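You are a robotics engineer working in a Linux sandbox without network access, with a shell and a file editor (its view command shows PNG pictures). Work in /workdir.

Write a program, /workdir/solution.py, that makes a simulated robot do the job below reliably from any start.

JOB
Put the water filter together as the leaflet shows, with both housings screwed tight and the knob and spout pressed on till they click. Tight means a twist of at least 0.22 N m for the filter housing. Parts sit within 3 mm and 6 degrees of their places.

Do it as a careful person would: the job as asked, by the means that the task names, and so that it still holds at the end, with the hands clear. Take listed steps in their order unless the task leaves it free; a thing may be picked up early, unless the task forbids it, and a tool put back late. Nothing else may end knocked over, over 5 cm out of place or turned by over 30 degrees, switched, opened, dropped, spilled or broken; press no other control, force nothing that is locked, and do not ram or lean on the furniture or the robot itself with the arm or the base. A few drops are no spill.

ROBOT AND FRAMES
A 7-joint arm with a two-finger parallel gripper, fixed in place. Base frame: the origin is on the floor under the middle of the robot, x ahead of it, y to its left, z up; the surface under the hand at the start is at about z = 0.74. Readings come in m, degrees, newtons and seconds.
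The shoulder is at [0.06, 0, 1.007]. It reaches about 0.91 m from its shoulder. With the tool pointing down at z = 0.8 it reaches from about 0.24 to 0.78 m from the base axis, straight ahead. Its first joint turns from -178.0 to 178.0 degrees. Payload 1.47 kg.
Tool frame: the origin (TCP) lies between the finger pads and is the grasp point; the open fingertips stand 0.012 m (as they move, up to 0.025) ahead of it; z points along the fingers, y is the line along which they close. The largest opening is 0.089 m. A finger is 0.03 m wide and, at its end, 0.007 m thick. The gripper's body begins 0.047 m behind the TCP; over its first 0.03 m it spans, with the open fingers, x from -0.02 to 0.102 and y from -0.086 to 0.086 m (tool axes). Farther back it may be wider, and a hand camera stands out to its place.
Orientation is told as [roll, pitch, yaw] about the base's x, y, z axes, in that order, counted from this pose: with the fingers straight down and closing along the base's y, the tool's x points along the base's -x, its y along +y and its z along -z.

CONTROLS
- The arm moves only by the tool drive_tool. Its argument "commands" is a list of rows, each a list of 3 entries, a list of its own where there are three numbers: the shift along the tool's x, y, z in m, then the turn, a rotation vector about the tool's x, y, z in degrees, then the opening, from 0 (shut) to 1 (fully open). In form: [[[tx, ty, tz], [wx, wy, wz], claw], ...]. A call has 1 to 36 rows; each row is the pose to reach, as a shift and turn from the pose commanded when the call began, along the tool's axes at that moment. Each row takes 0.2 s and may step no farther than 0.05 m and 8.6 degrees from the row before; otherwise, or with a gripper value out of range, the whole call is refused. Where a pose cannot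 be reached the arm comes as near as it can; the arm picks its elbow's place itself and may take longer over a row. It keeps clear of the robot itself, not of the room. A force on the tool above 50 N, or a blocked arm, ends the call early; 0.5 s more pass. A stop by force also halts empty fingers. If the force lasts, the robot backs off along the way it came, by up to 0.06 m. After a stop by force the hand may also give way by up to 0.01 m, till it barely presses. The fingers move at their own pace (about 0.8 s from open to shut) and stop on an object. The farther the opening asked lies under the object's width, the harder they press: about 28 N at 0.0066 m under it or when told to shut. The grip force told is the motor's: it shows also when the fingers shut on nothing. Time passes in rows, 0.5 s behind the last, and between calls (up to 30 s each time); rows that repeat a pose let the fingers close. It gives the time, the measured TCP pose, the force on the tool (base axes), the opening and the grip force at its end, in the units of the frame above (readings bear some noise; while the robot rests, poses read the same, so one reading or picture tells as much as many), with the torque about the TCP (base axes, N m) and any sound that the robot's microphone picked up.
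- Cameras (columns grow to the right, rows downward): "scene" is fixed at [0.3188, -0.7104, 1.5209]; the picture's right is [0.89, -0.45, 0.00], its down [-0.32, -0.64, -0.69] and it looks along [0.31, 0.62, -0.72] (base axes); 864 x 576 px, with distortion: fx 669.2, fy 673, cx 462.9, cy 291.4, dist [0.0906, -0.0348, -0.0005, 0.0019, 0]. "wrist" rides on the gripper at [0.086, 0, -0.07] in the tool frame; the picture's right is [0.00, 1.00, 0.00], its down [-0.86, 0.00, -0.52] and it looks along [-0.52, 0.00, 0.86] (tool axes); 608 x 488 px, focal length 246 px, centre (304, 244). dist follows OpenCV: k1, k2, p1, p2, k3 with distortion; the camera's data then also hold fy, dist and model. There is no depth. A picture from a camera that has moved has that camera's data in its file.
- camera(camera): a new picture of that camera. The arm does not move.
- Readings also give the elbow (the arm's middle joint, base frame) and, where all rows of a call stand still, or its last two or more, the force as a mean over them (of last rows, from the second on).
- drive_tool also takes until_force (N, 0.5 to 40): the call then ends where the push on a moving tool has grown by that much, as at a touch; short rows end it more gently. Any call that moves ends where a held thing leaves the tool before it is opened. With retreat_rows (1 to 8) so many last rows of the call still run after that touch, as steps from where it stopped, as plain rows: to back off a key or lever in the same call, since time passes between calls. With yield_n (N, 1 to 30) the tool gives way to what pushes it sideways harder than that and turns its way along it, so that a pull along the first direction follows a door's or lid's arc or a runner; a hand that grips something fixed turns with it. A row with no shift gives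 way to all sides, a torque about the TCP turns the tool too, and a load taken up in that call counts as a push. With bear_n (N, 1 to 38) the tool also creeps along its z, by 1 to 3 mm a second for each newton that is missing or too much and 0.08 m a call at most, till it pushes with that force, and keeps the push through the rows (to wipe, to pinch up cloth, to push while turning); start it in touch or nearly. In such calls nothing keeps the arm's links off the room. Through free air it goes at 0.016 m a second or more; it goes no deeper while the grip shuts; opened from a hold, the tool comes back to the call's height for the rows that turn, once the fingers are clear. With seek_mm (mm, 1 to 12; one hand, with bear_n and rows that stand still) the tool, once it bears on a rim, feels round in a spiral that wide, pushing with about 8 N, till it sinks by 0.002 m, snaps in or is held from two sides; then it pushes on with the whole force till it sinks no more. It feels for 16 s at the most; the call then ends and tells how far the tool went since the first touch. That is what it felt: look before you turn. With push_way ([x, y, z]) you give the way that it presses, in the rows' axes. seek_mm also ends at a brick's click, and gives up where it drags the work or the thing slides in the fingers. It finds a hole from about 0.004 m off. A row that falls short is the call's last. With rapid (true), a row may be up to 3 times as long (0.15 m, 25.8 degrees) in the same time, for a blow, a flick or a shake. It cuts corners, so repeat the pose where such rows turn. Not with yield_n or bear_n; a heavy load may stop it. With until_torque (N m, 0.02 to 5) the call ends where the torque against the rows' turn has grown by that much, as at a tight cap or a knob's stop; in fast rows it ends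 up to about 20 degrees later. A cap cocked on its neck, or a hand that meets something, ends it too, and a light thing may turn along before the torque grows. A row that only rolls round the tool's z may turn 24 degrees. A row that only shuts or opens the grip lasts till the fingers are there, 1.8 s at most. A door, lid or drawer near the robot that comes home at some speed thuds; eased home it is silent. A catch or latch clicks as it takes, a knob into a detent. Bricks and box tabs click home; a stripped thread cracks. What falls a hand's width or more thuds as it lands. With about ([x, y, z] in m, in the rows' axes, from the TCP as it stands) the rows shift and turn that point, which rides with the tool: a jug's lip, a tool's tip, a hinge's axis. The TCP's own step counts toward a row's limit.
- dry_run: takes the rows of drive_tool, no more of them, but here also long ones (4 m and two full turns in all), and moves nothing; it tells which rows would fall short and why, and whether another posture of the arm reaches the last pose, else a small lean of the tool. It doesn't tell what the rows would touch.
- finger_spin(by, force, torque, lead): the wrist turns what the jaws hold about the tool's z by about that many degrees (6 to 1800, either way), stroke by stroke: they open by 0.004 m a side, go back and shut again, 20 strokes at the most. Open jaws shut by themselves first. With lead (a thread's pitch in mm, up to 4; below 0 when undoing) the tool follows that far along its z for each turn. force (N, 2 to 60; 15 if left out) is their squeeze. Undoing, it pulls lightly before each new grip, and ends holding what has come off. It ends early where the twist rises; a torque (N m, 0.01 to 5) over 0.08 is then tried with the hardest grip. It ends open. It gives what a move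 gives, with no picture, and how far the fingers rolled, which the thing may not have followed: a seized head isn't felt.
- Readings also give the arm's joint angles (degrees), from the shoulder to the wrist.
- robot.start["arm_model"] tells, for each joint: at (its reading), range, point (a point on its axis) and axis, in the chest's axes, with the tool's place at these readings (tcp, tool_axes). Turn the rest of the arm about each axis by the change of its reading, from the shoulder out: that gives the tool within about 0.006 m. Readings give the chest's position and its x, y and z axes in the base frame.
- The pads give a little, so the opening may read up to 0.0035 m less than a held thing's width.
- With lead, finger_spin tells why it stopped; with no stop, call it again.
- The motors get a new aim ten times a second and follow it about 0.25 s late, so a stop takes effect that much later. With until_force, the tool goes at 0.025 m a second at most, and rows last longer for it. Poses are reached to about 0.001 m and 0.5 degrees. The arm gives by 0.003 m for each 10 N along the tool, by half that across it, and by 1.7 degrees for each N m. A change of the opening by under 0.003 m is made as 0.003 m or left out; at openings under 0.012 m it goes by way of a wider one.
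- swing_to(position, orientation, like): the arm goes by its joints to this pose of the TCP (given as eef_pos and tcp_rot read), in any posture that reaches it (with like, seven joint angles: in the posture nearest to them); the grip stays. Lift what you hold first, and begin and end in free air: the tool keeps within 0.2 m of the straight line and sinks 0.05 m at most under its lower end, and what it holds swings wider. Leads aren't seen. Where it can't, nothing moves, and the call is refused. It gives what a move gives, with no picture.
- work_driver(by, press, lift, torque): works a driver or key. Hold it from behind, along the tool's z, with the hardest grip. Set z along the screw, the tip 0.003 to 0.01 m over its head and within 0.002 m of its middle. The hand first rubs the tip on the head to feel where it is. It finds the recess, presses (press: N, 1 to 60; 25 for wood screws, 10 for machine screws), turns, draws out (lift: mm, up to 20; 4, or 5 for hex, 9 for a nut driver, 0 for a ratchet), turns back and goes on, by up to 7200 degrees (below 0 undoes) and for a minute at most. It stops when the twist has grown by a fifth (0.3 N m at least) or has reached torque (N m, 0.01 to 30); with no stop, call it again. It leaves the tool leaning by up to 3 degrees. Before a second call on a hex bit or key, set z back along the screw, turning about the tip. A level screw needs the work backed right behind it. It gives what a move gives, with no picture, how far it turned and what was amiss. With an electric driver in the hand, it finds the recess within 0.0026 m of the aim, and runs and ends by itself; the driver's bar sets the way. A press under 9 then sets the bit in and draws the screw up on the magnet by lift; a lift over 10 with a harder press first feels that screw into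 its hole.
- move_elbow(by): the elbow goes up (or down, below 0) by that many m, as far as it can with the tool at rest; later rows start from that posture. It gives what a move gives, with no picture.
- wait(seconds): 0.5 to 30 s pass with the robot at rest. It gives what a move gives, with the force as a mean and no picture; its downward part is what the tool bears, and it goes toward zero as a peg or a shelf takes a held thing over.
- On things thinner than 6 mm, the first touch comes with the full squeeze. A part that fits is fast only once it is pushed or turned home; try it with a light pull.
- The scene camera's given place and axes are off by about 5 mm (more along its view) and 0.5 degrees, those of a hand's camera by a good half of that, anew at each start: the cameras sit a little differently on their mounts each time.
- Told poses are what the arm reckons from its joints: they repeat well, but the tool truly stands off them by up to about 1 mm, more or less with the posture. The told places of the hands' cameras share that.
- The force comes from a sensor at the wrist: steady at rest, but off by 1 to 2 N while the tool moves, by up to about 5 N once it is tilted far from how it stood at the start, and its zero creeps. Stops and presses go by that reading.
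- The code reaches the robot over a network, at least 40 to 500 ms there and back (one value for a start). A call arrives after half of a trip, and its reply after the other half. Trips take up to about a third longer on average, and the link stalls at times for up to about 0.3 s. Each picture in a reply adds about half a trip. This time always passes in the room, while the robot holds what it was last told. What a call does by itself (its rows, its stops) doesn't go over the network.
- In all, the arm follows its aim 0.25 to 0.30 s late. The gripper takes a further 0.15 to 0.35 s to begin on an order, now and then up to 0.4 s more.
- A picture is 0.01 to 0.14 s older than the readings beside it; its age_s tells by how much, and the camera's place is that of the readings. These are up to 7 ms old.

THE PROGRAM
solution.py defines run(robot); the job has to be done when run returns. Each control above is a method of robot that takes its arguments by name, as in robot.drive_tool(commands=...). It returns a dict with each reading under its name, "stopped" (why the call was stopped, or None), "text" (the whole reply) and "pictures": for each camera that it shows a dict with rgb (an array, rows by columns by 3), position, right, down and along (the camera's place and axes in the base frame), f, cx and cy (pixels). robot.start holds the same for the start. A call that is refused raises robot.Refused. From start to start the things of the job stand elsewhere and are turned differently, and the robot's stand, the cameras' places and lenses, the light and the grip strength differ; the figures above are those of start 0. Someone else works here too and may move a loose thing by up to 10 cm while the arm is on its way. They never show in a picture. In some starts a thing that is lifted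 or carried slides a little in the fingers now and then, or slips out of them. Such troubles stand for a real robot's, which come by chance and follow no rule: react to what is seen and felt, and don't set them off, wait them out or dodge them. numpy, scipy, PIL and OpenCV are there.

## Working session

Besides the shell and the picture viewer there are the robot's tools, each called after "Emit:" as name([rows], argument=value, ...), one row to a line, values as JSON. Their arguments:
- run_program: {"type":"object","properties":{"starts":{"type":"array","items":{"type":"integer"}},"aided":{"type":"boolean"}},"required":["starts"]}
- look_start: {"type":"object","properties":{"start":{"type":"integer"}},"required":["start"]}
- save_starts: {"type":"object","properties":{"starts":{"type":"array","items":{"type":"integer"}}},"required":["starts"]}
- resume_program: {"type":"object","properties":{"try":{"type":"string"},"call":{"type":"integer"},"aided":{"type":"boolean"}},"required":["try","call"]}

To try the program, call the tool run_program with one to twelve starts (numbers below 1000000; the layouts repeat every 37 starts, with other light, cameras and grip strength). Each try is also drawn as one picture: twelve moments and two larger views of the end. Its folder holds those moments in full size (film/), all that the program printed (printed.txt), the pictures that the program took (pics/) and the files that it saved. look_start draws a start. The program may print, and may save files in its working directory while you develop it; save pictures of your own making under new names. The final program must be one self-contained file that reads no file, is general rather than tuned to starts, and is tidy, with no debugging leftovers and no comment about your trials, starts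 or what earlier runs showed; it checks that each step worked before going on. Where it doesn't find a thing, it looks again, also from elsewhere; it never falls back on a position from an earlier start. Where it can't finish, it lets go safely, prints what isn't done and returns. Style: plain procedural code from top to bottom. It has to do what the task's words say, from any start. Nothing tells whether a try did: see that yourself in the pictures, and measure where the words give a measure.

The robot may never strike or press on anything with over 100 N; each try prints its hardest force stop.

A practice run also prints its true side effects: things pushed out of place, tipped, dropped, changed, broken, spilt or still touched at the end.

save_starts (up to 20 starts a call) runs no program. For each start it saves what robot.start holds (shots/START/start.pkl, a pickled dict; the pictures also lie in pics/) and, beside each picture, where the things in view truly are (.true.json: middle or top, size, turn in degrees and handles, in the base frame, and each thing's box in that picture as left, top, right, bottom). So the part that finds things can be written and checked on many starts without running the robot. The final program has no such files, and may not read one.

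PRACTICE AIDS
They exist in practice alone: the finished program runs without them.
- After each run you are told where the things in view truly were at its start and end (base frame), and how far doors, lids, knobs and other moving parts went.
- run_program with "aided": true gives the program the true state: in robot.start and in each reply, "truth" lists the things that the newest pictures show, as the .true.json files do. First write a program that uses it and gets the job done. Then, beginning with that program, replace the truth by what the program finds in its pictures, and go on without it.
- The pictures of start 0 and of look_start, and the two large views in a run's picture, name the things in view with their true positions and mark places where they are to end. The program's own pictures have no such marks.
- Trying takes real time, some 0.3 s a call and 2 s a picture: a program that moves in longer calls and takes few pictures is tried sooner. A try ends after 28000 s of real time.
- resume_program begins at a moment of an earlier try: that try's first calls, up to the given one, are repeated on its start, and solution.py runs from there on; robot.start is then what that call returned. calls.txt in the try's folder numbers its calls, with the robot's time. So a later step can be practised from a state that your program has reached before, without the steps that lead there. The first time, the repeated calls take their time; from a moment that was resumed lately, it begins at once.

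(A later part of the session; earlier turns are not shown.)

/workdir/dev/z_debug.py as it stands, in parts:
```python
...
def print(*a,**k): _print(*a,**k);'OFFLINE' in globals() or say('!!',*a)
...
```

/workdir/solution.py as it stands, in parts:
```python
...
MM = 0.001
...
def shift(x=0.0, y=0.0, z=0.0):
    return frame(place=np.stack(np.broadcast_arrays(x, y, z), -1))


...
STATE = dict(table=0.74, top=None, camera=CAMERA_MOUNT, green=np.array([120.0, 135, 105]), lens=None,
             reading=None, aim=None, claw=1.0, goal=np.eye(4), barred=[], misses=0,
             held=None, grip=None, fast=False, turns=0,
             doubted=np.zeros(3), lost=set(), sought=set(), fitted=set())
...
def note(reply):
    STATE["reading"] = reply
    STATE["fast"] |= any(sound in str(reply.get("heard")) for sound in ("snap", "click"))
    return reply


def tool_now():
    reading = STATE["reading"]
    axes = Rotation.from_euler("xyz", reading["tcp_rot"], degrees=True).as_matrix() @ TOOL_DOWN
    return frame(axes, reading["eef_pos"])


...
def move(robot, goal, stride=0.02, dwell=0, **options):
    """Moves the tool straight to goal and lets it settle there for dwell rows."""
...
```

```bash
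cd /workdir; cat dev/src/e_motion.py | sed -n 1,343p
```

```text
# ---------------------------------------------------------------- moving

class Setback(Exception):
    """A step did not go as planned and has to be begun anew."""


def note(reply):
    STATE["reading"] = reply
    STATE["fast"] |= any(sound in str(reply.get("heard")) for sound in ("snap", "click"))
    return reply


def tool_now():
    reading = STATE["reading"]
    axes = Rotation.from_euler("xyz", reading["tcp_rot"], degrees=True).as_matrix() @ TOOL_DOWN
    return frame(axes, reading["eef_pos"])


def joints_now():
    return np.radians(STATE["reading"]["joint angles"])


def opening_now():
    return max(STATE["reading"]["width"], 0.0)


def load():
    """The spheres of the hand and of what it holds, in the tool's frame."""
    spheres = hand_balls(opening_now())
    if STATE["held"]:
        name, in_hand = STATE["held"]
        part = BALLS[KIND[name]]
        spheres = np.vstack([spheres, np.c_[carry(in_hand, part[:, :3]), part[:, 3]]])
    return spheres


def awkwardness(tools):
    """A cost for tool poses, infinite where they are out of reach."""
    tilt = angle_between(tools[..., :3, 2], -UP)
    outward = unit((tools[..., :3, 3] - SHOULDER) * [1, 1, 0])
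    spare = spare_reach(tools)
    cost = 0.4 * (tilt / 60) ** 2 + 0.6 * ramp(tilt, 65, 95) + 1.5 * tools[..., 2, 1] ** 2
    cost += 0.5 * ramp(-spare, -0.04, 0) + 1.5 * ramp(spare, 0.33, 0.45)
    cost += 0.8 * ramp(tilt, 50, 80) * ramp(spare, 0.2, 0.32)
    cost += 0.5 * np.maximum(-tools[..., 2, 0], 0) + 0.8 * np.maximum(-(tools[..., :3, 2] * outward).sum(-1), 0)
    cost += 0.05 * (1 - (tools[..., :3, 0] * outward).sum(-1)) ** 2
    return np.where((spare > 0.004) & (spare < 0.47 - 0.16 * ramp(tilt, 55, 80)) & (tilt < 95), cost, np.inf)


def arm_gap(joints, solids):
    """The least gap between the arm's links and the solids or the table; the wrist bulges to one side."""
    elbow, wrist, tool = arm_chain(joints)
    bulge = wrist + 0.05 * (tool[..., :3, :3] @ rotation(Z, -joints[..., 6]))[..., 1]
    points = [elbow + (wrist - elbow) * share for share in np.linspace(0, 1, 6)]
    points = np.stack(points + [bulge, carry(tool, [0, 0, -0.22]), carry(tool, [0, 0, -0.27])], -2)
    radii = [0.1, 0.085, 0.075, 0.07, 0.07, 0.072, 0.06, 0.048, 0.048]
    return (np.minimum(distance(solids, points, 0.15), points[..., 2] - STATE["table"]) - radii).min(-1)


def posture_for(poses, solids):
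    """Joint angles for the first of a chain of tool poses, from which the arm glides freely through the others."""
    if any(np.less(gap_between(poses[0], barred), (25, 16)).all() for barred in STATE["barred"]):
        return None
    options = [postures(pose) for pose in poses]
    if not all(len(q) for q in options):
        return None
    first = current = options[0]
    strain = first[:, 2] ** 2 + 0.3 * first[:, 4] ** 2 + 0.02 * ((first - joints_now()) ** 2).sum(1)
    strain += 3 * ramp(np.abs(first[:, 6]), 2.4, 3.0)
    for following in options:
        apart = norm(current[:, None] - following, axis=-1)
        current = following[apart.argmin(1)]
        room = arm_gap(current, solids)
        strain += np.where((apart.min(1) < 0.8) & (room > 0.012), apart.min(1) ** 2 + ramp(-room, -0.03, 0), np.inf)
    return first[np.argmin(strain)] if strain.min() < 5 else None


def fine_steps(route):
    """Joint angles all along a route, and the leg of the route that each belongs to."""
    legs = [np.linspace(a, b, int(np.abs(b - a).max() / 0.02) + 2) for a, b in zip(route, route[1:])]
    return np.vstack(legs), np.repeat(np.arange(len(legs)), [len(leg) for leg in legs])


def tight_legs(route, spheres, solids, room=(0.012, 0.028), height=0.11):
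    """The legs of a route through joint angles that lack room or height, which may be small only near its ends."""
    path, legs = fine_steps(route)
    tools = arm_chain(path)[2]
    gaps = np.minimum(clearance(spheres, tools, solids, room[1] + MM), arm_gap(path, solids) + 0.01)
    run = np.r_[0, np.cumsum(norm(np.diff(carry(tools, np.eye(3) * 0.1), axis=0), axis=-1).max(1))]
    heights = (carry(tools, spheres[:, :3])[..., 2] - spheres[:, 3]).min(1) - STATE["table"]
    tight = np.zeros(len(path), bool)
    for value, slope, leeway, (least, enough) in ((gaps, 0.12, 0.003, room), (heights, 0.35, 0.02, (height, height))):
        first, last = np.minimum(value[[0, -1]] - leeway, least)
        tight |= value < np.minimum(np.minimum(first + slope * run, last + slope * (run[-1] - run)), enough)
    return np.unique(legs[tight])


def route_is_clear(route, spheres, solids):
    return not len(tight_legs(route, spheres, solids))


def swing(robot, joints, halvings=3):
    """Takes the arm to joint angles, in two halves where it refuses to go at once."""
    tool = arm_chain(joints)[2]
    angles = Rotation.from_matrix(tool[:3, :3] @ TOOL_DOWN).as_euler("xyz", degrees=True)
    try:
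        reply = note(robot.swing_to(position=tool[:3, 3].tolist(), orientation=angles.tolist(),
                                    like=np.degrees(joints).tolist()))
    except robot.Refused as refusal:
        if not halvings:
            raise Setback(str(refusal)) from refusal
        swing(robot, (joints_now() + joints) / 2, halvings - 1)
        return swing(robot, joints, halvings - 1)
    STATE["aim"] = tool_now() if reply["stopped"] else tool
    if reply["stopped"]:
        raise Setback(reply["stopped"])


def easy_posture(joints):
    """A posture high over the table, on the side where the hand is."""
    side = heading(arm_chain(joints)[2][:3, 3] - SHOULDER)
    return np.radians([side, -25, 0, 115, 0, 55, np.degrees(joints[6]) / 2])


def ways_out(joints, spheres, solids):
    """Routes from a posture into free air, the shortest first.

    The arm rears back or lifts the hand, and may go on to the easy posture.
    """
    tool, rear, easy = arm_chain(joints)[2], np.radians([0, -1, 0, 0, 0, 0, 0]), easy_posture(joints)
    routes = [[joints, joints + degrees * rear] for degrees in (6, 14, 26)]
    for lift in (0.08, 0.17):
        options = postures(shift(z=lift) @ tool)
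        if len(options):
            lifted = options[np.argmin(norm(options - joints, axis=1))]
            routes += [[joints, lifted], [joints, lifted, lifted + 25 * rear]]
    routes = [[joints]] + [route for route in routes
                           if route[-1][1] > JOINT_RANGE[1, 0] and route_is_clear(route, spheres, solids)]
    return routes + [route + [easy] for route in routes if route_is_clear(route + [easy], spheres, solids)][:1]


def bend(route, point, wanted):
    """A route with the same ends, changed as little as need be to take a point of the tool through wanted places."""
    route = route.copy()
    for _ in range(6):
        places = carry(arm_chain(route)[2], point)
        slopes = (carry(arm_chain(route[:, None] + 1e-6 * np.eye(7))[2], point) - places[:, None]) / 1e-6
        pull = np.linalg.solve(slopes.transpose(0, 2, 1) @ slopes + 0.01 * np.eye(3), (wanted - places)[..., None])
        route[1:-1] = np.clip(route + (slopes @ pull)[..., 0], *JOINT_RANGE.T)[1:-1]
    return route


def low_route(start, goal, spheres, solids):
    """The route on which the held part would fall least far: low, round other things and away from edges."""
    name, in_hand = STATE["held"]
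    point, foot = carry(in_hand, MIDDLE[KIND[name]]), SHOULDER * [1, 1, 0]
    ends = carry(arm_chain(np.array([start, goal]))[2], point) - foot
    shares = np.r_[0, np.linspace(0, 1, 17), 1]
    azimuth, direct = (np.interp(shares, [0, 1], values) for values in (heading(ends), norm(ends[:, :2], axis=1)))
    best = (np.inf, None)
    for arc in (direct, 0.38, 0.44, 0.5, 0.56, 0.62):
        reach = direct + (arc - direct) * ramp(-np.abs(shares - 0.5), -0.5, -0.25)
        wanted = carry(turn(Z, azimuth) @ shift(reach, 0, ends[:, 2].min()), np.zeros(3)) + foot
        wanted[[0, -1], 2] = ends[:, 2]
        run = np.r_[0, np.cumsum(norm(np.diff(wanted[:, :2], axis=0), axis=1))]
        exposure = 1 + ramp(-on_table(wanted), -0.25, -0.05) + ramp(reach, 0.55, 0.7)
        route = start + shares[:, None] * (goal - start)
        for _ in range(14):
            wanted[:, 2] = (wanted[:, 2] - 1.2 * np.abs(run[:, None] - run)).max(1)
            risk = np.gradient(run) @ (exposure * (wanted[:, 2] - STATE["table"]) ** 2)
            if risk > best[0]:
                break
            route = bend(route, point, wanted)
            tight = tight_legs(route, spheres, solids, (0.035, 0.035), 0.045)
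            if not len(tight):
                best = (risk, list(route))
                break
            wanted[np.union1d(tight, tight + 1), 2] += 0.016
    return best[1]


def find_route(goal):
    """A way through free air to the joint angles goal, or None."""
    spheres, solids, start = load(), obstacles(), joints_now()
    if STATE["held"] and gap_between(*arm_chain(np.array([start, goal]))[2])[0] > 50:
        route = low_route(start, goal, spheres, solids)
        if route:
            return route
    if route_is_clear([start, goal], spheres, solids):
        return [start, goal]
    outs, ins = ways_out(start, spheres, solids), ways_out(goal, spheres, solids)
    for first, last in sorted(np.ndindex(len(outs), len(ins)), key=sum)[1:]:
        route = outs[first] + ins[last][::-1]
        if route_is_clear(route, spheres, solids):
            return route
    return None


def change_posture(robot, joints):
    """Takes the arm to other joint angles for the tool's present pose, in steps that keep the tool in its place."""
    steps = np.linspace(joints_now(), joints, int(np.abs(joints - joints_now()).max() / 0.3) + 2)
    steps = bend(steps, np.zeros(3), tool_now()[:3, 3])
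    if len(tight_legs(steps, load(), obstacles(), (0.004, 0.004), 0.0)):
        raise Setback("no room to change the arm's posture")
    for step in steps[1:]:
        swing(robot, step)


def travel(robot, goal):
    """Takes the arm to joint angles through free air; a held part is carried at a slow and even pace."""
    route, STATE["goal"] = find_route(goal), arm_chain(goal)[2]
    if route is None:
        raise Setback("no free way for the arm")
    if STATE["held"]:
        path = fine_steps(route)[0]
        tools = arm_chain(path)[2]
        effort = np.cumsum([0] + [np.divide(gap_between(a, b), (24, 6)).max() for a, b in zip(tools, tools[1:])])
        rows = path[np.searchsorted(effort, np.linspace(0, effort[-1], int(effort[-1]) + 2)[1:])]
        for part in batches(rows, 14):
            drive(robot, arm_chain(part)[2])
            if np.abs(joints_now() - part[-1]).max() > 0.15:
                change_posture(robot, part[-1])
    else:
        for a, b in zip(route, route[1:]):
            pieces = np.abs((b - a) * [1, 1.3, 1, 1.3, 1, 1, 0.4]).max() / 1.2
            for joints in np.linspace(a, b, int(pieces) + 2)[1:]:
                swing(robot, joints)


def drive(robot, poses, **options):
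    """Moves the tool through poses, one a row."""
    start = STATE["aim"]
    steps = [inv(start) @ pose for pose in poses]
    rows = [[step[:3, 3].tolist(), Rotation.from_matrix(step[:3, :3]).as_rotvec(degrees=True).tolist(), STATE["claw"]]
            for step in steps]
    reply = note(robot.drive_tool(commands=rows, **options))
    STATE["aim"] = poses[-1]
    if reply["stopped"] or any(key.startswith("out of reach") for key in reply):
        way = poses[-1][:3, 3] - start[:3, 3]
        share = (tool_now()[:3, 3] - start[:3, 3]) @ way / (way @ way + 1e-12)
        STATE["aim"] = frame(poses[-1][:3, :3], start[:3, 3] + share * way)
        if "until_force" not in options or not reply["stopped"] or "changed by" not in reply["stopped"]:
            STATE["aim"] = tool_now()
            raise Setback(reply["stopped"] or "out of reach")
    return reply


def move(robot, goal, stride=0.02, dwell=0, **options):
    """Moves the tool straight to goal and lets it settle there for dwell rows."""
    start = STATE["aim"]
    step = difference(goal, start, start[:3, 3])
    count = int(np.clip(np.ceil(max(norm(step[:3]) / stride, np.degrees(norm(step[3:])) / 6)), 1, 36 - dwell))
    shares = np.r_[np.arange(1, count + 1) / count, [1] * dwell]
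    return drive(robot, nudge(shares[:, None] * step, start[:3, 3]) @ start, **options)


def feel(robot, goal, force=4.0, stride=0.002, dwell=0):
    """Moves gently towards goal; tells whether the tool met something on the way."""
    return bool(move(robot, goal, stride, dwell, until_force=force)["stopped"])


def jaws(robot, opening):
    STATE["claw"] = min(opening / FULL_OPENING, 1.0)
    return note(robot.drive_tool(commands=[[[0, 0, 0], [0, 0, 0], STATE["claw"]]]))["width"]


def push(robot, force, point, idle):
    """One step towards bearing on point with a force, allowing for the way the arm gives.

    force is what the tool is to feel, and idle is the reading from before the touch.
    """
    reading, tool = STATE["reading"], tool_now()
    felt = np.r_[reading.get("mean force", reading["force"]), reading["moment"]] - idle
    step = compliance(joints_now()) @ (felt - np.r_[force, np.cross(point - tool[:3, 3], force)])
    return move(robot, nudge(step, STATE["aim"][:3, 3]) @ STATE["aim"], 0.003, dwell=2)


def rest(robot):
    """Lets the arm come to rest in free air; gives the force and torque that it reads there."""
    reading = note(robot.wait(seconds=0.5))
    STATE["aim"] = tool_now()
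    return np.r_[reading["force"], reading["moment"]]


# ---------------------------------------------------------------- looking

def look(robot, scale=1.0):
    rest(robot)
    return make_view(robot.camera(camera="wrist")["pictures"]["wrist"], tool_now(), opening_now(), scale)


def camera_at(target, away, azimuth, tilt, roll):
    """Tool poses from which the camera has target a little above the middle of its picture."""
    camera = (shift(*target) @ turn(Z, azimuth) @ turn(Y, tilt) @ shift(z=away)
              @ turn(Z, roll - azimuth - 90) @ turn(X, 180 - 12))
    return camera @ inv(STATE["camera"])


def overview(robot, azimuths, outward=0.565):
    """Pictures from high above the table."""
    views = []
    for azimuth in sorted(azimuths, reverse=bool(heading(tool_now()[:3, 3]) > np.mean(azimuths))):
        spot = carry(shift(*SHOULDER[:2], STATE["table"]) @ turn(Z, azimuth), [outward, 0, 0])
        joints = posture_for([camera_at(spot, 0.52, azimuth + 180, 12, azimuth)], obstacles())
        if joints is not None and find_route(joints):
            travel(robot, joints)
            views.append(look(robot))
    if not views:
        raise Setback("no way to look over the table")
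    return views


def close_views(robot, name, target, away, count, slant=22, varied=False):
    """Pictures of a thing, aimed at target, from different sides and from places where little is in the way.

    slant is the angle off the vertical that is liked best. With varied, the camera is rolled differently for each.
    """
    solids, facing = obstacles(), heading(target - SHOULDER)
    rolls = np.arange(-150, 151, 30) if varied else np.arange(-60, 61, 30)
    azimuth, tilt, roll, far = (grid.ravel() for grid in np.meshgrid(
        np.arange(0, 360, 30) + facing + RANDOM.uniform(-15, 15), [8, 22, 36, 50], rolls, [1, 1.3, 1.7]))
    tools = np.array([camera_at(target, away * f, a, t, facing + r) for a, t, r, f in zip(azimuth, tilt, roll, far)])
    usable = (spare_reach(tools) > 0.01) & (clearance(load(), tools, solids) > 0.025)
    tools, tilt, roll, far = tools[usable], tilt[usable], roll[usable], far[usable]
    eyes = (tools @ STATE["camera"])[:, :3, 3]
    cost = 1.2 * (far - 1) + ((tilt - slant) / 45) ** 2 + (0 if varied else 0.2 * (roll / 60) ** 2)
    cost += 0.5 * awkwardness(tools)
    cost -= (1 if varied else 3) * share_shown(name, tools, opening_now())
    views = []
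    for _ in range(60):
        if len(views) == count or not np.isfinite(cost).any():
            break
        best = np.argmin(cost + 0.5 * norm(tools[:, :3, 3] - tool_now()[:3, 3], axis=1))
        joints = posture_for([tools[best]], solids)
        cost[best] = np.inf
        if joints is not None and find_route(joints):
            travel(robot, joints)
            views.append(look(robot))
            cost += (1.0 if varied else 2.5) * ramp(-angle_between(eyes - target, eyes[best] - target), -50, 0) ** 1.5
            cost += varied * 1.2 * ramp(-np.abs(wrap(roll - roll[best])), -100, 0)
    return views
```

View /workdir/runs/061_start177/pics/375_wrist.png

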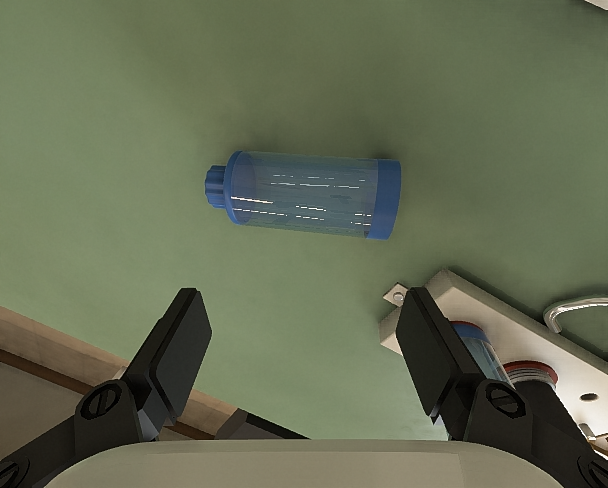

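```bash
cd /workdir; cat > dev/probe177.py <<'EOF'

def run(robot):
    note(robot.start); STATE["aim"] = tool_now(); STATE["claw"] = 0
    r = robot.start
    print("start", r["eef_pos"], r["tcp_rot"], r["force"], r["moment"], r["width"], r["joint angles"])
    a0 = STATE["aim"]
    try:
        r = move(robot, shift(z=-0.032) @ a0, 0.0013, 2, until_force=8.5)
    except Setback as e:
        r = STATE["reading"]
    print(r["text"])
    robot.camera(camera="wrist"); robot.camera(camera="scene")
EOF
cat dev/src/[a-y]_*.py dev/probe177.py > solution.py
```

```text
(no output)
```

Emit:
resume_program(try="061_start177", call=354, aided=true)

```text
start 177: the program ran to its end; ended at 725 s after 3 calls; force stops 0; side effects: wf housing1 is still touched; picture: runs/062_start177/film.png
truly, at the start (base frame, m): sealing ring middle [0.541, -0.198, 0.754], turned -87.0 degrees; white filter cartridge middle [0.693, 0.144, 0.787], turned 131.0 degrees; sealing ring middle [0.54, -0.285, 0.754], turned -90.0 degrees; black filter cartridge middle [0.494, 0.126, 0.787], turned 56.0 degrees; filter housing middle [0.494, 0.276, 0.768], turned 133.0 degrees; filter housing middle [0.643, 0.341, 0.768], turned -63.0 degrees; spout middle [0.657, 0.008, 0.75], turned 153.0 degrees; tap knob middle [0.514, -0.066, 0.751], turned -160.0 degrees
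truly, at the end (base frame, m): sealing ring middle [0.59, 0.142, 0.77], turned -80.0 degrees; white filter cartridge middle [0.59, 0.142, 0.83], turned 136.0 degrees; sealing ring middle [0.59, 0.054, 0.77], turned 78.0 degrees; black filter cartridge middle [0.59, 0.057, 0.831], turned 60.0 degrees; filter housing middle [0.59, 0.142, 0.839], turned 137.0 degrees; filter housing middle [0.59, 0.062, 0.85], turned -90.0 degrees; spout middle [0.657, 0.008, 0.75], turned 153.0 degrees; leaflet middle [0.919, 0.166, 0.873], turned -81.0 degrees
start [0.5906, 0.0516, 0.8525] [0.1, 70.2, -89.7] [-0.2, 0.3, -1.5] [0.04, -0.01, -0.02] 0.0555 [-23.7, 39.5, 6.6, 99.9, 60.3, 83.7, -140.3]
time_s: 724.4
eef_pos: [0.5908, 0.0517, 0.8291]
tcp_rot: [0.5, 70.6, -89.2]
force: [-0.4, 0.1, 0.1]
moment: [0.04, -0.01, -0.05]
width: 0.0555
finger_force: 28.0
joint angles: [-23.8, 42.8, 6.8, 98.8, 60.3, 82.9, -142.2]
elbow: [0.28, -0.0899, 1.1859]
joints allow a turn about the tool's z of: [320.0, -30.0]
chest position: [-0.0001, -0.0001, 1.007]
chest axes: [[1.0, 0.0, 0.0], [0.0, 1.0, 0.0], [0.0, 0.0, 1.0]]
stopped in row 23: the force on the tool changed by as much as was asked; the commanded pose now lies on the row's line, as far along as the tool got
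```

```bash
cd /workdir; ls runs/062_start177/pics; python3 -c "
from PIL import Image
import glob
fs=['runs/061_start177/pics/393_wrist.png','runs/061_start177/pics/397_wrist.png']+sorted(glob.glob('runs/062_start177/pics/*wrist.png'))
print(fs)
ims=[Image.open(f) for f in fs]
W=Image.new('RGB',(608*2,488*2))
for i,im in enumerate(ims[:4]): W.paste(im,(608*(i%2),488*(i//2)))
W.save('/tmp/m.png')"
```

```text
403_wrist.json
403_wrist.png
405_scene.json
405_scene.png
['runs/061_start177/pics/393_wrist.png', 'runs/061_start177/pics/397_wrist.png', 'runs/062_start177/pics/403_wrist.png']
```

View /tmp/m.png

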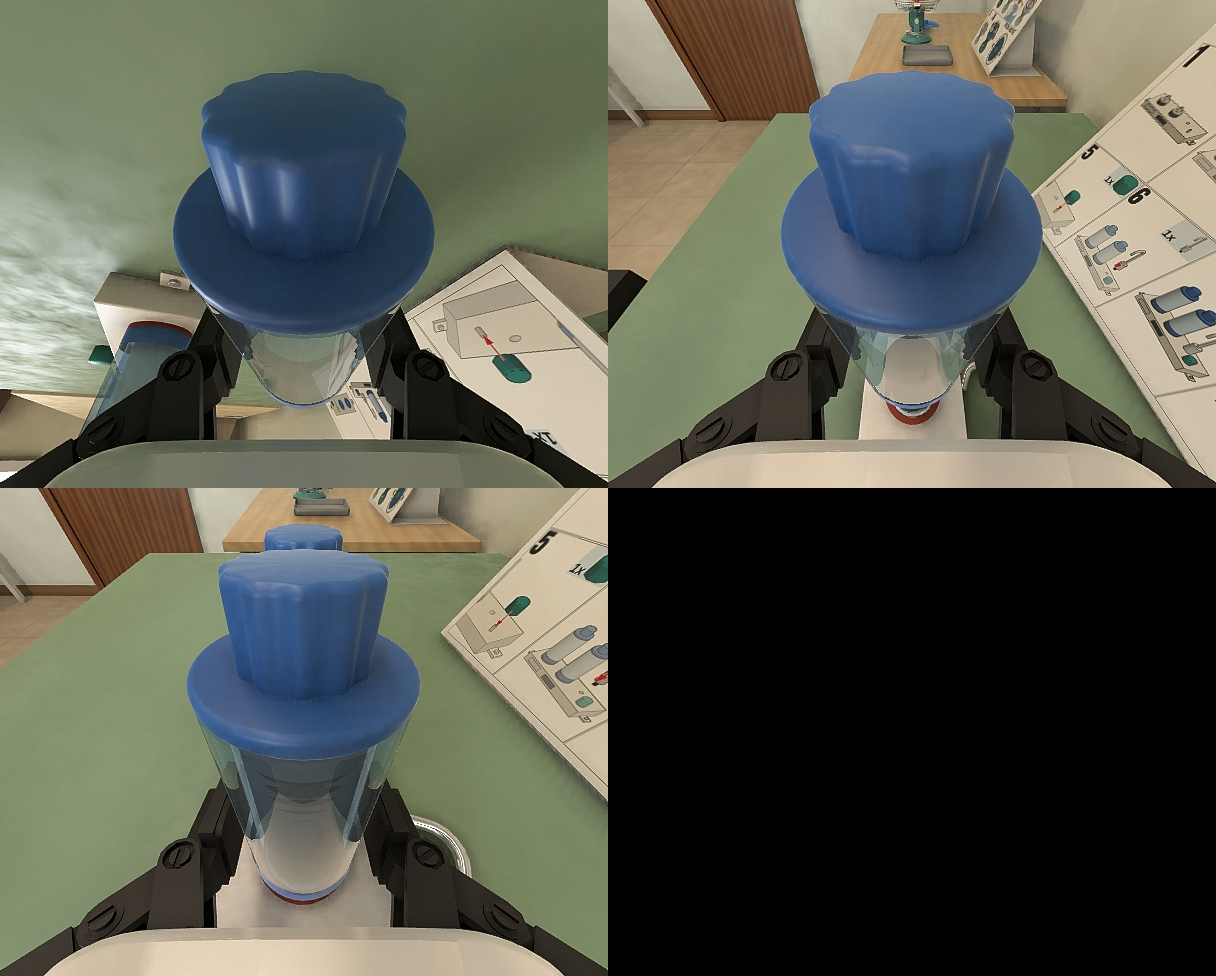

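View /workdir/runs/062_start177/film.png

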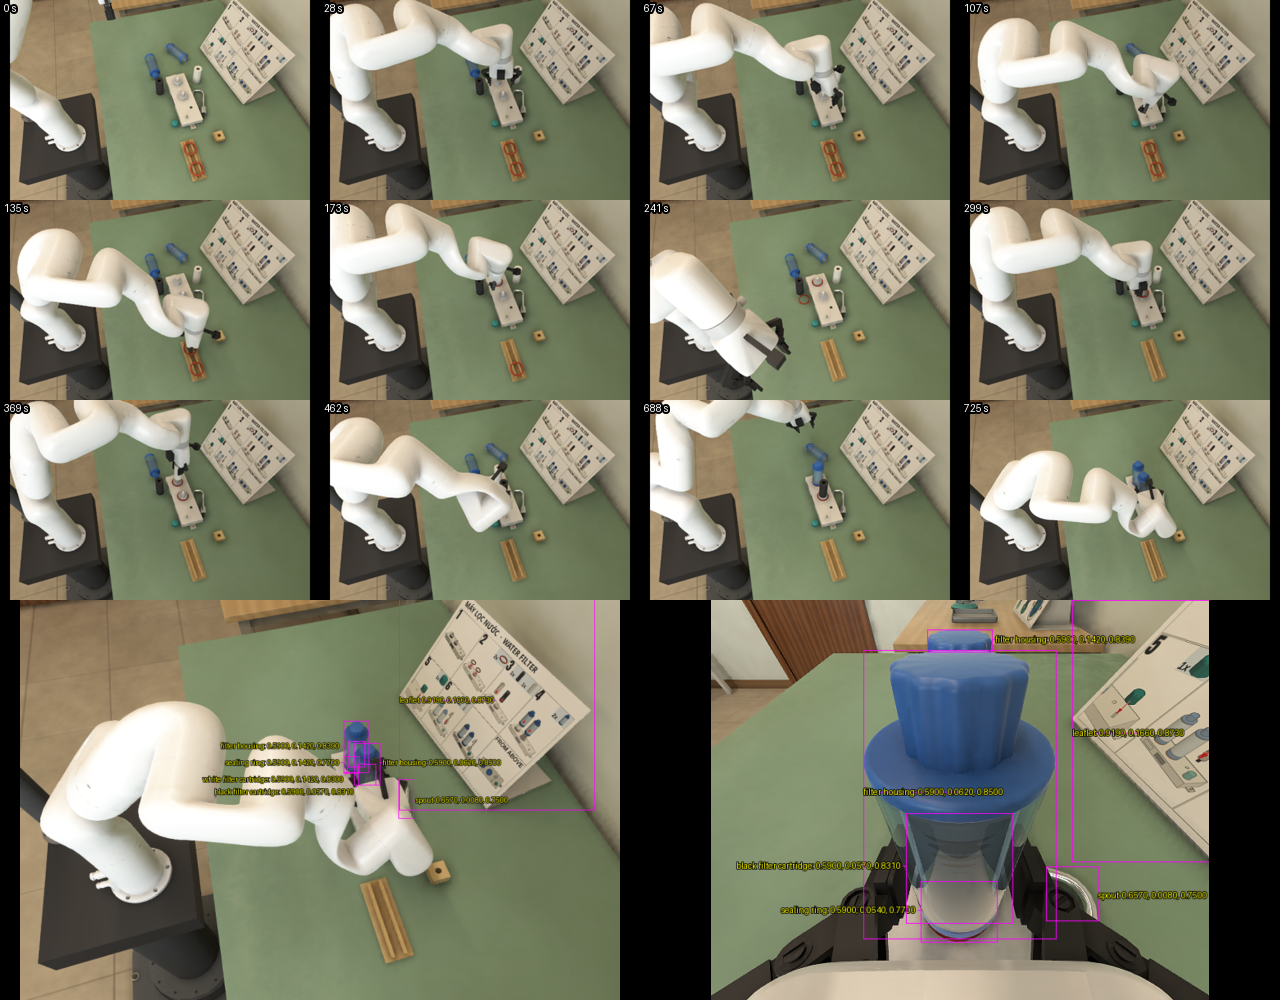

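```bash
cd /workdir; cat > dev/probe177.py <<'EOF'

def run(robot):
    note(robot.start); STATE["aim"] = tool_now(); STATE["claw"] = 0
    a0 = STATE["aim"]
    first = True
    for d in (0, 8, 12, 14, 16, 17, 18, 19, 20, 21, 22, 23, 24, 25, 26):
        try:
            r = move(robot, shift(z=-d*MM) @ a0, 0.0013, 2, until_force=12)
        except Setback as e:
            r = STATE["reading"]
        c = robot.camera(camera="wrist")
        if first:
            print([t for t in c["truth"] if "hous" in str(t)][:1] if isinstance(c["truth"], list) else c["truth"]); first = False
        T = c["truth"] if isinstance(c["truth"], list) else c["truth"].get("things")
        print(d, r["eef_pos"], r["force"], r["moment"], r["width"], (r["stopped"] or "")[:50], r.get("heard"),
              [t.get("middle") for t in T if ("hous" in t["name"] or "black" in t["name"]) and t.get("middle", [0,0,0])[1] < 0.1])
EOF
cat dev/src/[a-y]_*.py dev/probe177.py > solution.py
```

```text
(no output)
```

Emit:
resume_program(try="061_start177", call=354, aided=true)

```text
start 177: the program ran to its end; ended at 749 s after 30 calls; force stops 0; side effects: wf housing1 is still touched; picture: runs/063_start177/film.png
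truly, at the start (base frame, m): sealing ring middle [0.541, -0.198, 0.754], turned -87.0 degrees; white filter cartridge middle [0.693, 0.144, 0.787], turned 131.0 degrees; sealing ring middle [0.54, -0.285, 0.754], turned -90.0 degrees; black filter cartridge middle [0.494, 0.126, 0.787], turned 56.0 degrees; filter housing middle [0.494, 0.276, 0.768], turned 133.0 degrees; filter housing middle [0.643, 0.341, 0.768], turned -63.0 degrees; spout middle [0.657, 0.008, 0.75], turned 153.0 degrees; tap knob middle [0.514, -0.066, 0.751], turned -160.0 degrees
truly, at the end (base frame, m): sealing ring middle [0.59, 0.142, 0.77], turned -80.0 degrees; white filter cartridge middle [0.59, 0.142, 0.83], turned 136.0 degrees; sealing ring middle [0.59, 0.054, 0.77], turned 78.0 degrees; black filter cartridge middle [0.59, 0.056, 0.83], turned 61.0 degrees; filter housing middle [0.59, 0.142, 0.839], turned 137.0 degrees; filter housing middle [0.591, 0.061, 0.85], turned -89.0 degrees; spout middle [0.657, 0.008, 0.75], turned 153.0 degrees; leaflet middle [0.919, 0.166, 0.873], turned -81.0 degrees
[{'name': 'filter housing', 'centre': [0.59, 0.142, 0.839], 'size': [0.056, 0.056, 0.134], 'yaw': 137.0, 'tilt': 0, 'foot_top_z': [0.772, 0.906]}]
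0 [0.5905, 0.0516, 0.8527] [-0.2, 0.3, -1.4] [0.03, -0.01, -0.02] 0.0555  None [None, None, None]
8 [0.5903, 0.0509, 0.8448] [-0.1, 0.4, -1.4] [0.02, -0.01, -0.01] 0.0555  None [None, None, None]
12 [0.5901, 0.051, 0.8405] [-0.3, 0.6, -1.6] [0.05, -0.02, -0.04] 0.0555  None [None, None, None]
14 [0.5903, 0.0512, 0.8389] [-0.3, 0.3, -1.3] [0.02, -0.01, -0.04] 0.0555  None [None, None, None]
16 [0.5905, 0.0511, 0.8363] [-0.4, -0.1, -1.4] [0.04, -0.03, -0.06] 0.0555  None [None, None, None]
17 [0.5905, 0.0511, 0.8363] [-0.3, 0.3, -1.5] [0.05, -0.03, -0.04] 0.0555  None [None, None, None]
18 [0.5903, 0.0511, 0.835] [-0.2, 0.3, -1.4] [0.03, -0.02, -0.02] 0.0555  None [None, None, None]
19 [0.5904, 0.0513, 0.834] [0.0, 0.0, -1.3] [0.03, 0.0, 0.01] 0.0555  None [None, None, None]
20 [0.5902, 0.0513, 0.8328] [-0.3, 0.3, -1.4] [0.02, -0.02, -0.04] 0.0555  None [None, None, None]
21 [0.5902, 0.0515, 0.8314] [-0.3, 0.2, -1.6] [0.06, -0.01, -0.03] 0.0555  None [None, None, None]
22 [0.5902, 0.0515, 0.8314] [-0.2, 0.0, -1.2] [0.02, -0.01, -0.02] 0.0555  None [None, None, None]
23 [0.5903, 0.0515, 0.8303] [-0.1, 0.4, -1.5] [0.04, -0.01, -0.01] 0.0555  None [None, None, None]
24 [0.5911, 0.0509, 0.8292] [-0.4, 0.4, -0.3] [0.02, -0.02, -0.03] 0.0555  None [None, None, None]
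25 [0.5912, 0.0508, 0.8292] [-0.4, 0.3, 2.5] [0.07, 0.0, -0.01] 0.0555  None [None, None, None]
26 [0.5914, 0.0508, 0.8291] [-0.9, -0.2, 4.3] [0.17, 0.02, 0.0] 0.0555  None [None, None, None]
```

```bash
cd /workdir; python3 - <<'EOF'
s=open('dev/probe177.py').read()
s=s.replace('''[t.get("middle") for t in T if ("hous" in t["name"] or "black" in t["name"]) and t.get("middle", [0,0,0])[1] < 0.1])''','''[(t["centre"], t["tilt"]) for t in T if ("hous" in t["name"] or "black" in t["name"]) and t["centre"][1] < 0.1])''')
s=s.replace("(0, 8, 12, 14, 16, 17, 18, 19, 20, 21, 22, 23, 24, 25, 26)","(0, 8, 14, 16, 18, 20, 22, 24, 26, 28, 30)")
open('dev/probe177.py','w').write(s)
EOF
cat dev/src/[a-y]_*.py dev/probe177.py > solution.py; grep -n "housing" dev/src/b_things.py dev/src/g_plan.py | head -30
```

```text
dev/src/b_things.py:34:    "housing": [post(0, 0, 0, 14, 28, "deep blue", bore=22.5), post(0, 0, 14, 110, 27, "blue", bore=22.5),
dev/src/b_things.py:119:        "first housing": "housing", "second housing": "housing", "knob": "knob",
dev/src/b_things.py:177:    if kind in ("white cartridge", "black cartridge", "housing", "knob"):
dev/src/g_plan.py:4:              "housing": [(28, 0, 112), (16.2, 115, 134)], "spout": [(14, 16, 50), (4.3, 52, 127)]}
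dev/src/g_plan.py:142:    """The loose parts that the hand could not get at once both housings stand on the base."""
dev/src/g_plan.py:145:        solids += place(SHAPES["housing"], seat_pose(boss, 3.5))
dev/src/g_plan.py:147:    return [name for name in near if KIND[name] in ("housing", "knob", "spout") and name not in STATE["lost"]
```

Emit:
resume_program(try="061_start177", call=354, aided=true)

```text
start 177: the program ran to its end; ended at 743 s after 22 calls; force stops 0; side effects: wf housing1 is still touched; picture: runs/064_start177/film.png
truly, at the start (base frame, m): sealing ring middle [0.541, -0.198, 0.754], turned -87.0 degrees; white filter cartridge middle [0.693, 0.144, 0.787], turned 131.0 degrees; sealing ring middle [0.54, -0.285, 0.754], turned -90.0 degrees; black filter cartridge middle [0.494, 0.126, 0.787], turned 56.0 degrees; filter housing middle [0.494, 0.276, 0.768], turned 133.0 degrees; filter housing middle [0.643, 0.341, 0.768], turned -63.0 degrees; spout middle [0.657, 0.008, 0.75], turned 153.0 degrees; tap knob middle [0.514, -0.066, 0.751], turned -160.0 degrees
truly, at the end (base frame, m): sealing ring middle [0.59, 0.142, 0.77], turned -80.0 degrees; white filter cartridge middle [0.59, 0.142, 0.83], turned 136.0 degrees; sealing ring middle [0.59, 0.054, 0.77], turned 78.0 degrees; black filter cartridge middle [0.59, 0.055, 0.83], turned 60.0 degrees; filter housing middle [0.59, 0.142, 0.839], turned 137.0 degrees; filter housing middle [0.59, 0.058, 0.849], turned -90.0 degrees; spout middle [0.657, 0.008, 0.75], turned 153.0 degrees; leaflet middle [0.919, 0.166, 0.873], turned -81.0 degrees
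[{'name': 'filter housing', 'centre': [0.59, 0.142, 0.839], 'size': [0.056, 0.056, 0.134], 'yaw': 137.0, 'tilt': 0, 'foot_top_z': [0.772, 0.906]}]
0 [0.5905, 0.0516, 0.8527] [-0.2, 0.3, -1.4] [0.03, -0.01, -0.02] 0.0555  None [([0.589, 0.054, 0.83], 0), ([0.59, 0.056, 0.873], 0)]
8 [0.5904, 0.0516, 0.8449] [-0.2, 0.3, -1.3] [0.01, -0.01, -0.02] 0.0555  None [([0.589, 0.054, 0.83], 0), ([0.59, 0.056, 0.865], 0)]
14 [0.5903, 0.051, 0.8386] [0.0, 0.5, -1.5] [0.05, 0.0, 0.01] 0.0555  None [([0.589, 0.054, 0.83], 0), ([0.59, 0.056, 0.859], 0)]
16 [0.5904, 0.0511, 0.837] [-0.3, 0.4, -1.3] [0.03, -0.01, -0.03] 0.0555  None [([0.589, 0.054, 0.83], 0), ([0.59, 0.056, 0.857], 0)]
18 [0.5908, 0.051, 0.8352] [-0.2, 0.1, -1.5] [0.06, -0.02, -0.03] 0.0555  None [([0.589, 0.054, 0.83], 0), ([0.59, 0.056, 0.855], 0)]
20 [0.5906, 0.0513, 0.8321] [-0.4, 0.3, -1.5] [0.05, -0.03, -0.05] 0.0555  None [([0.589, 0.054, 0.83], 0), ([0.59, 0.056, 0.853], 0)]
22 [0.5908, 0.0509, 0.8308] [-0.3, 0.2, -1.4] [0.03, -0.02, -0.03] 0.0555  None [([0.589, 0.054, 0.83], 0), ([0.59, 0.056, 0.851], 0)]
24 [0.5907, 0.0501, 0.8291] [-1.5, -1.6, 1.4] [0.05, 0.05, 0.01] 0.0555  None [([0.59, 0.055, 0.83], 2), ([0.591, 0.059, 0.849], 4)]
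26 [0.5908, 0.0499, 0.829] [-2.6, -2.3, 4.4] [0.1, 0.08, 0.01] 0.0555  None [([0.59, 0.055, 0.83], 2), ([0.591, 0.059, 0.849], 4)]
28 [0.5908, 0.0498, 0.8289] [-3.7, -2.7, 8.8] [0.15, 0.15, 0.04] 0.0555  None [([0.59, 0.055, 0.83], 1), ([0.591, 0.058, 0.849], 4)]
30 [0.5907, 0.0497, 0.8288] [-3.5, -3.0, 11.9] [0.28, 0.12, 0.0] 0.0555  None [([0.59, 0.055, 0.83], 1), ([0.59, 0.058, 0.849], 3)]
```

```bash
cd /workdir; cat dev/src/[a-y]_*.py > solution.py; cmp solution.py dev/solution_quarter_turns.py && echo restored
```

```text
restored
```

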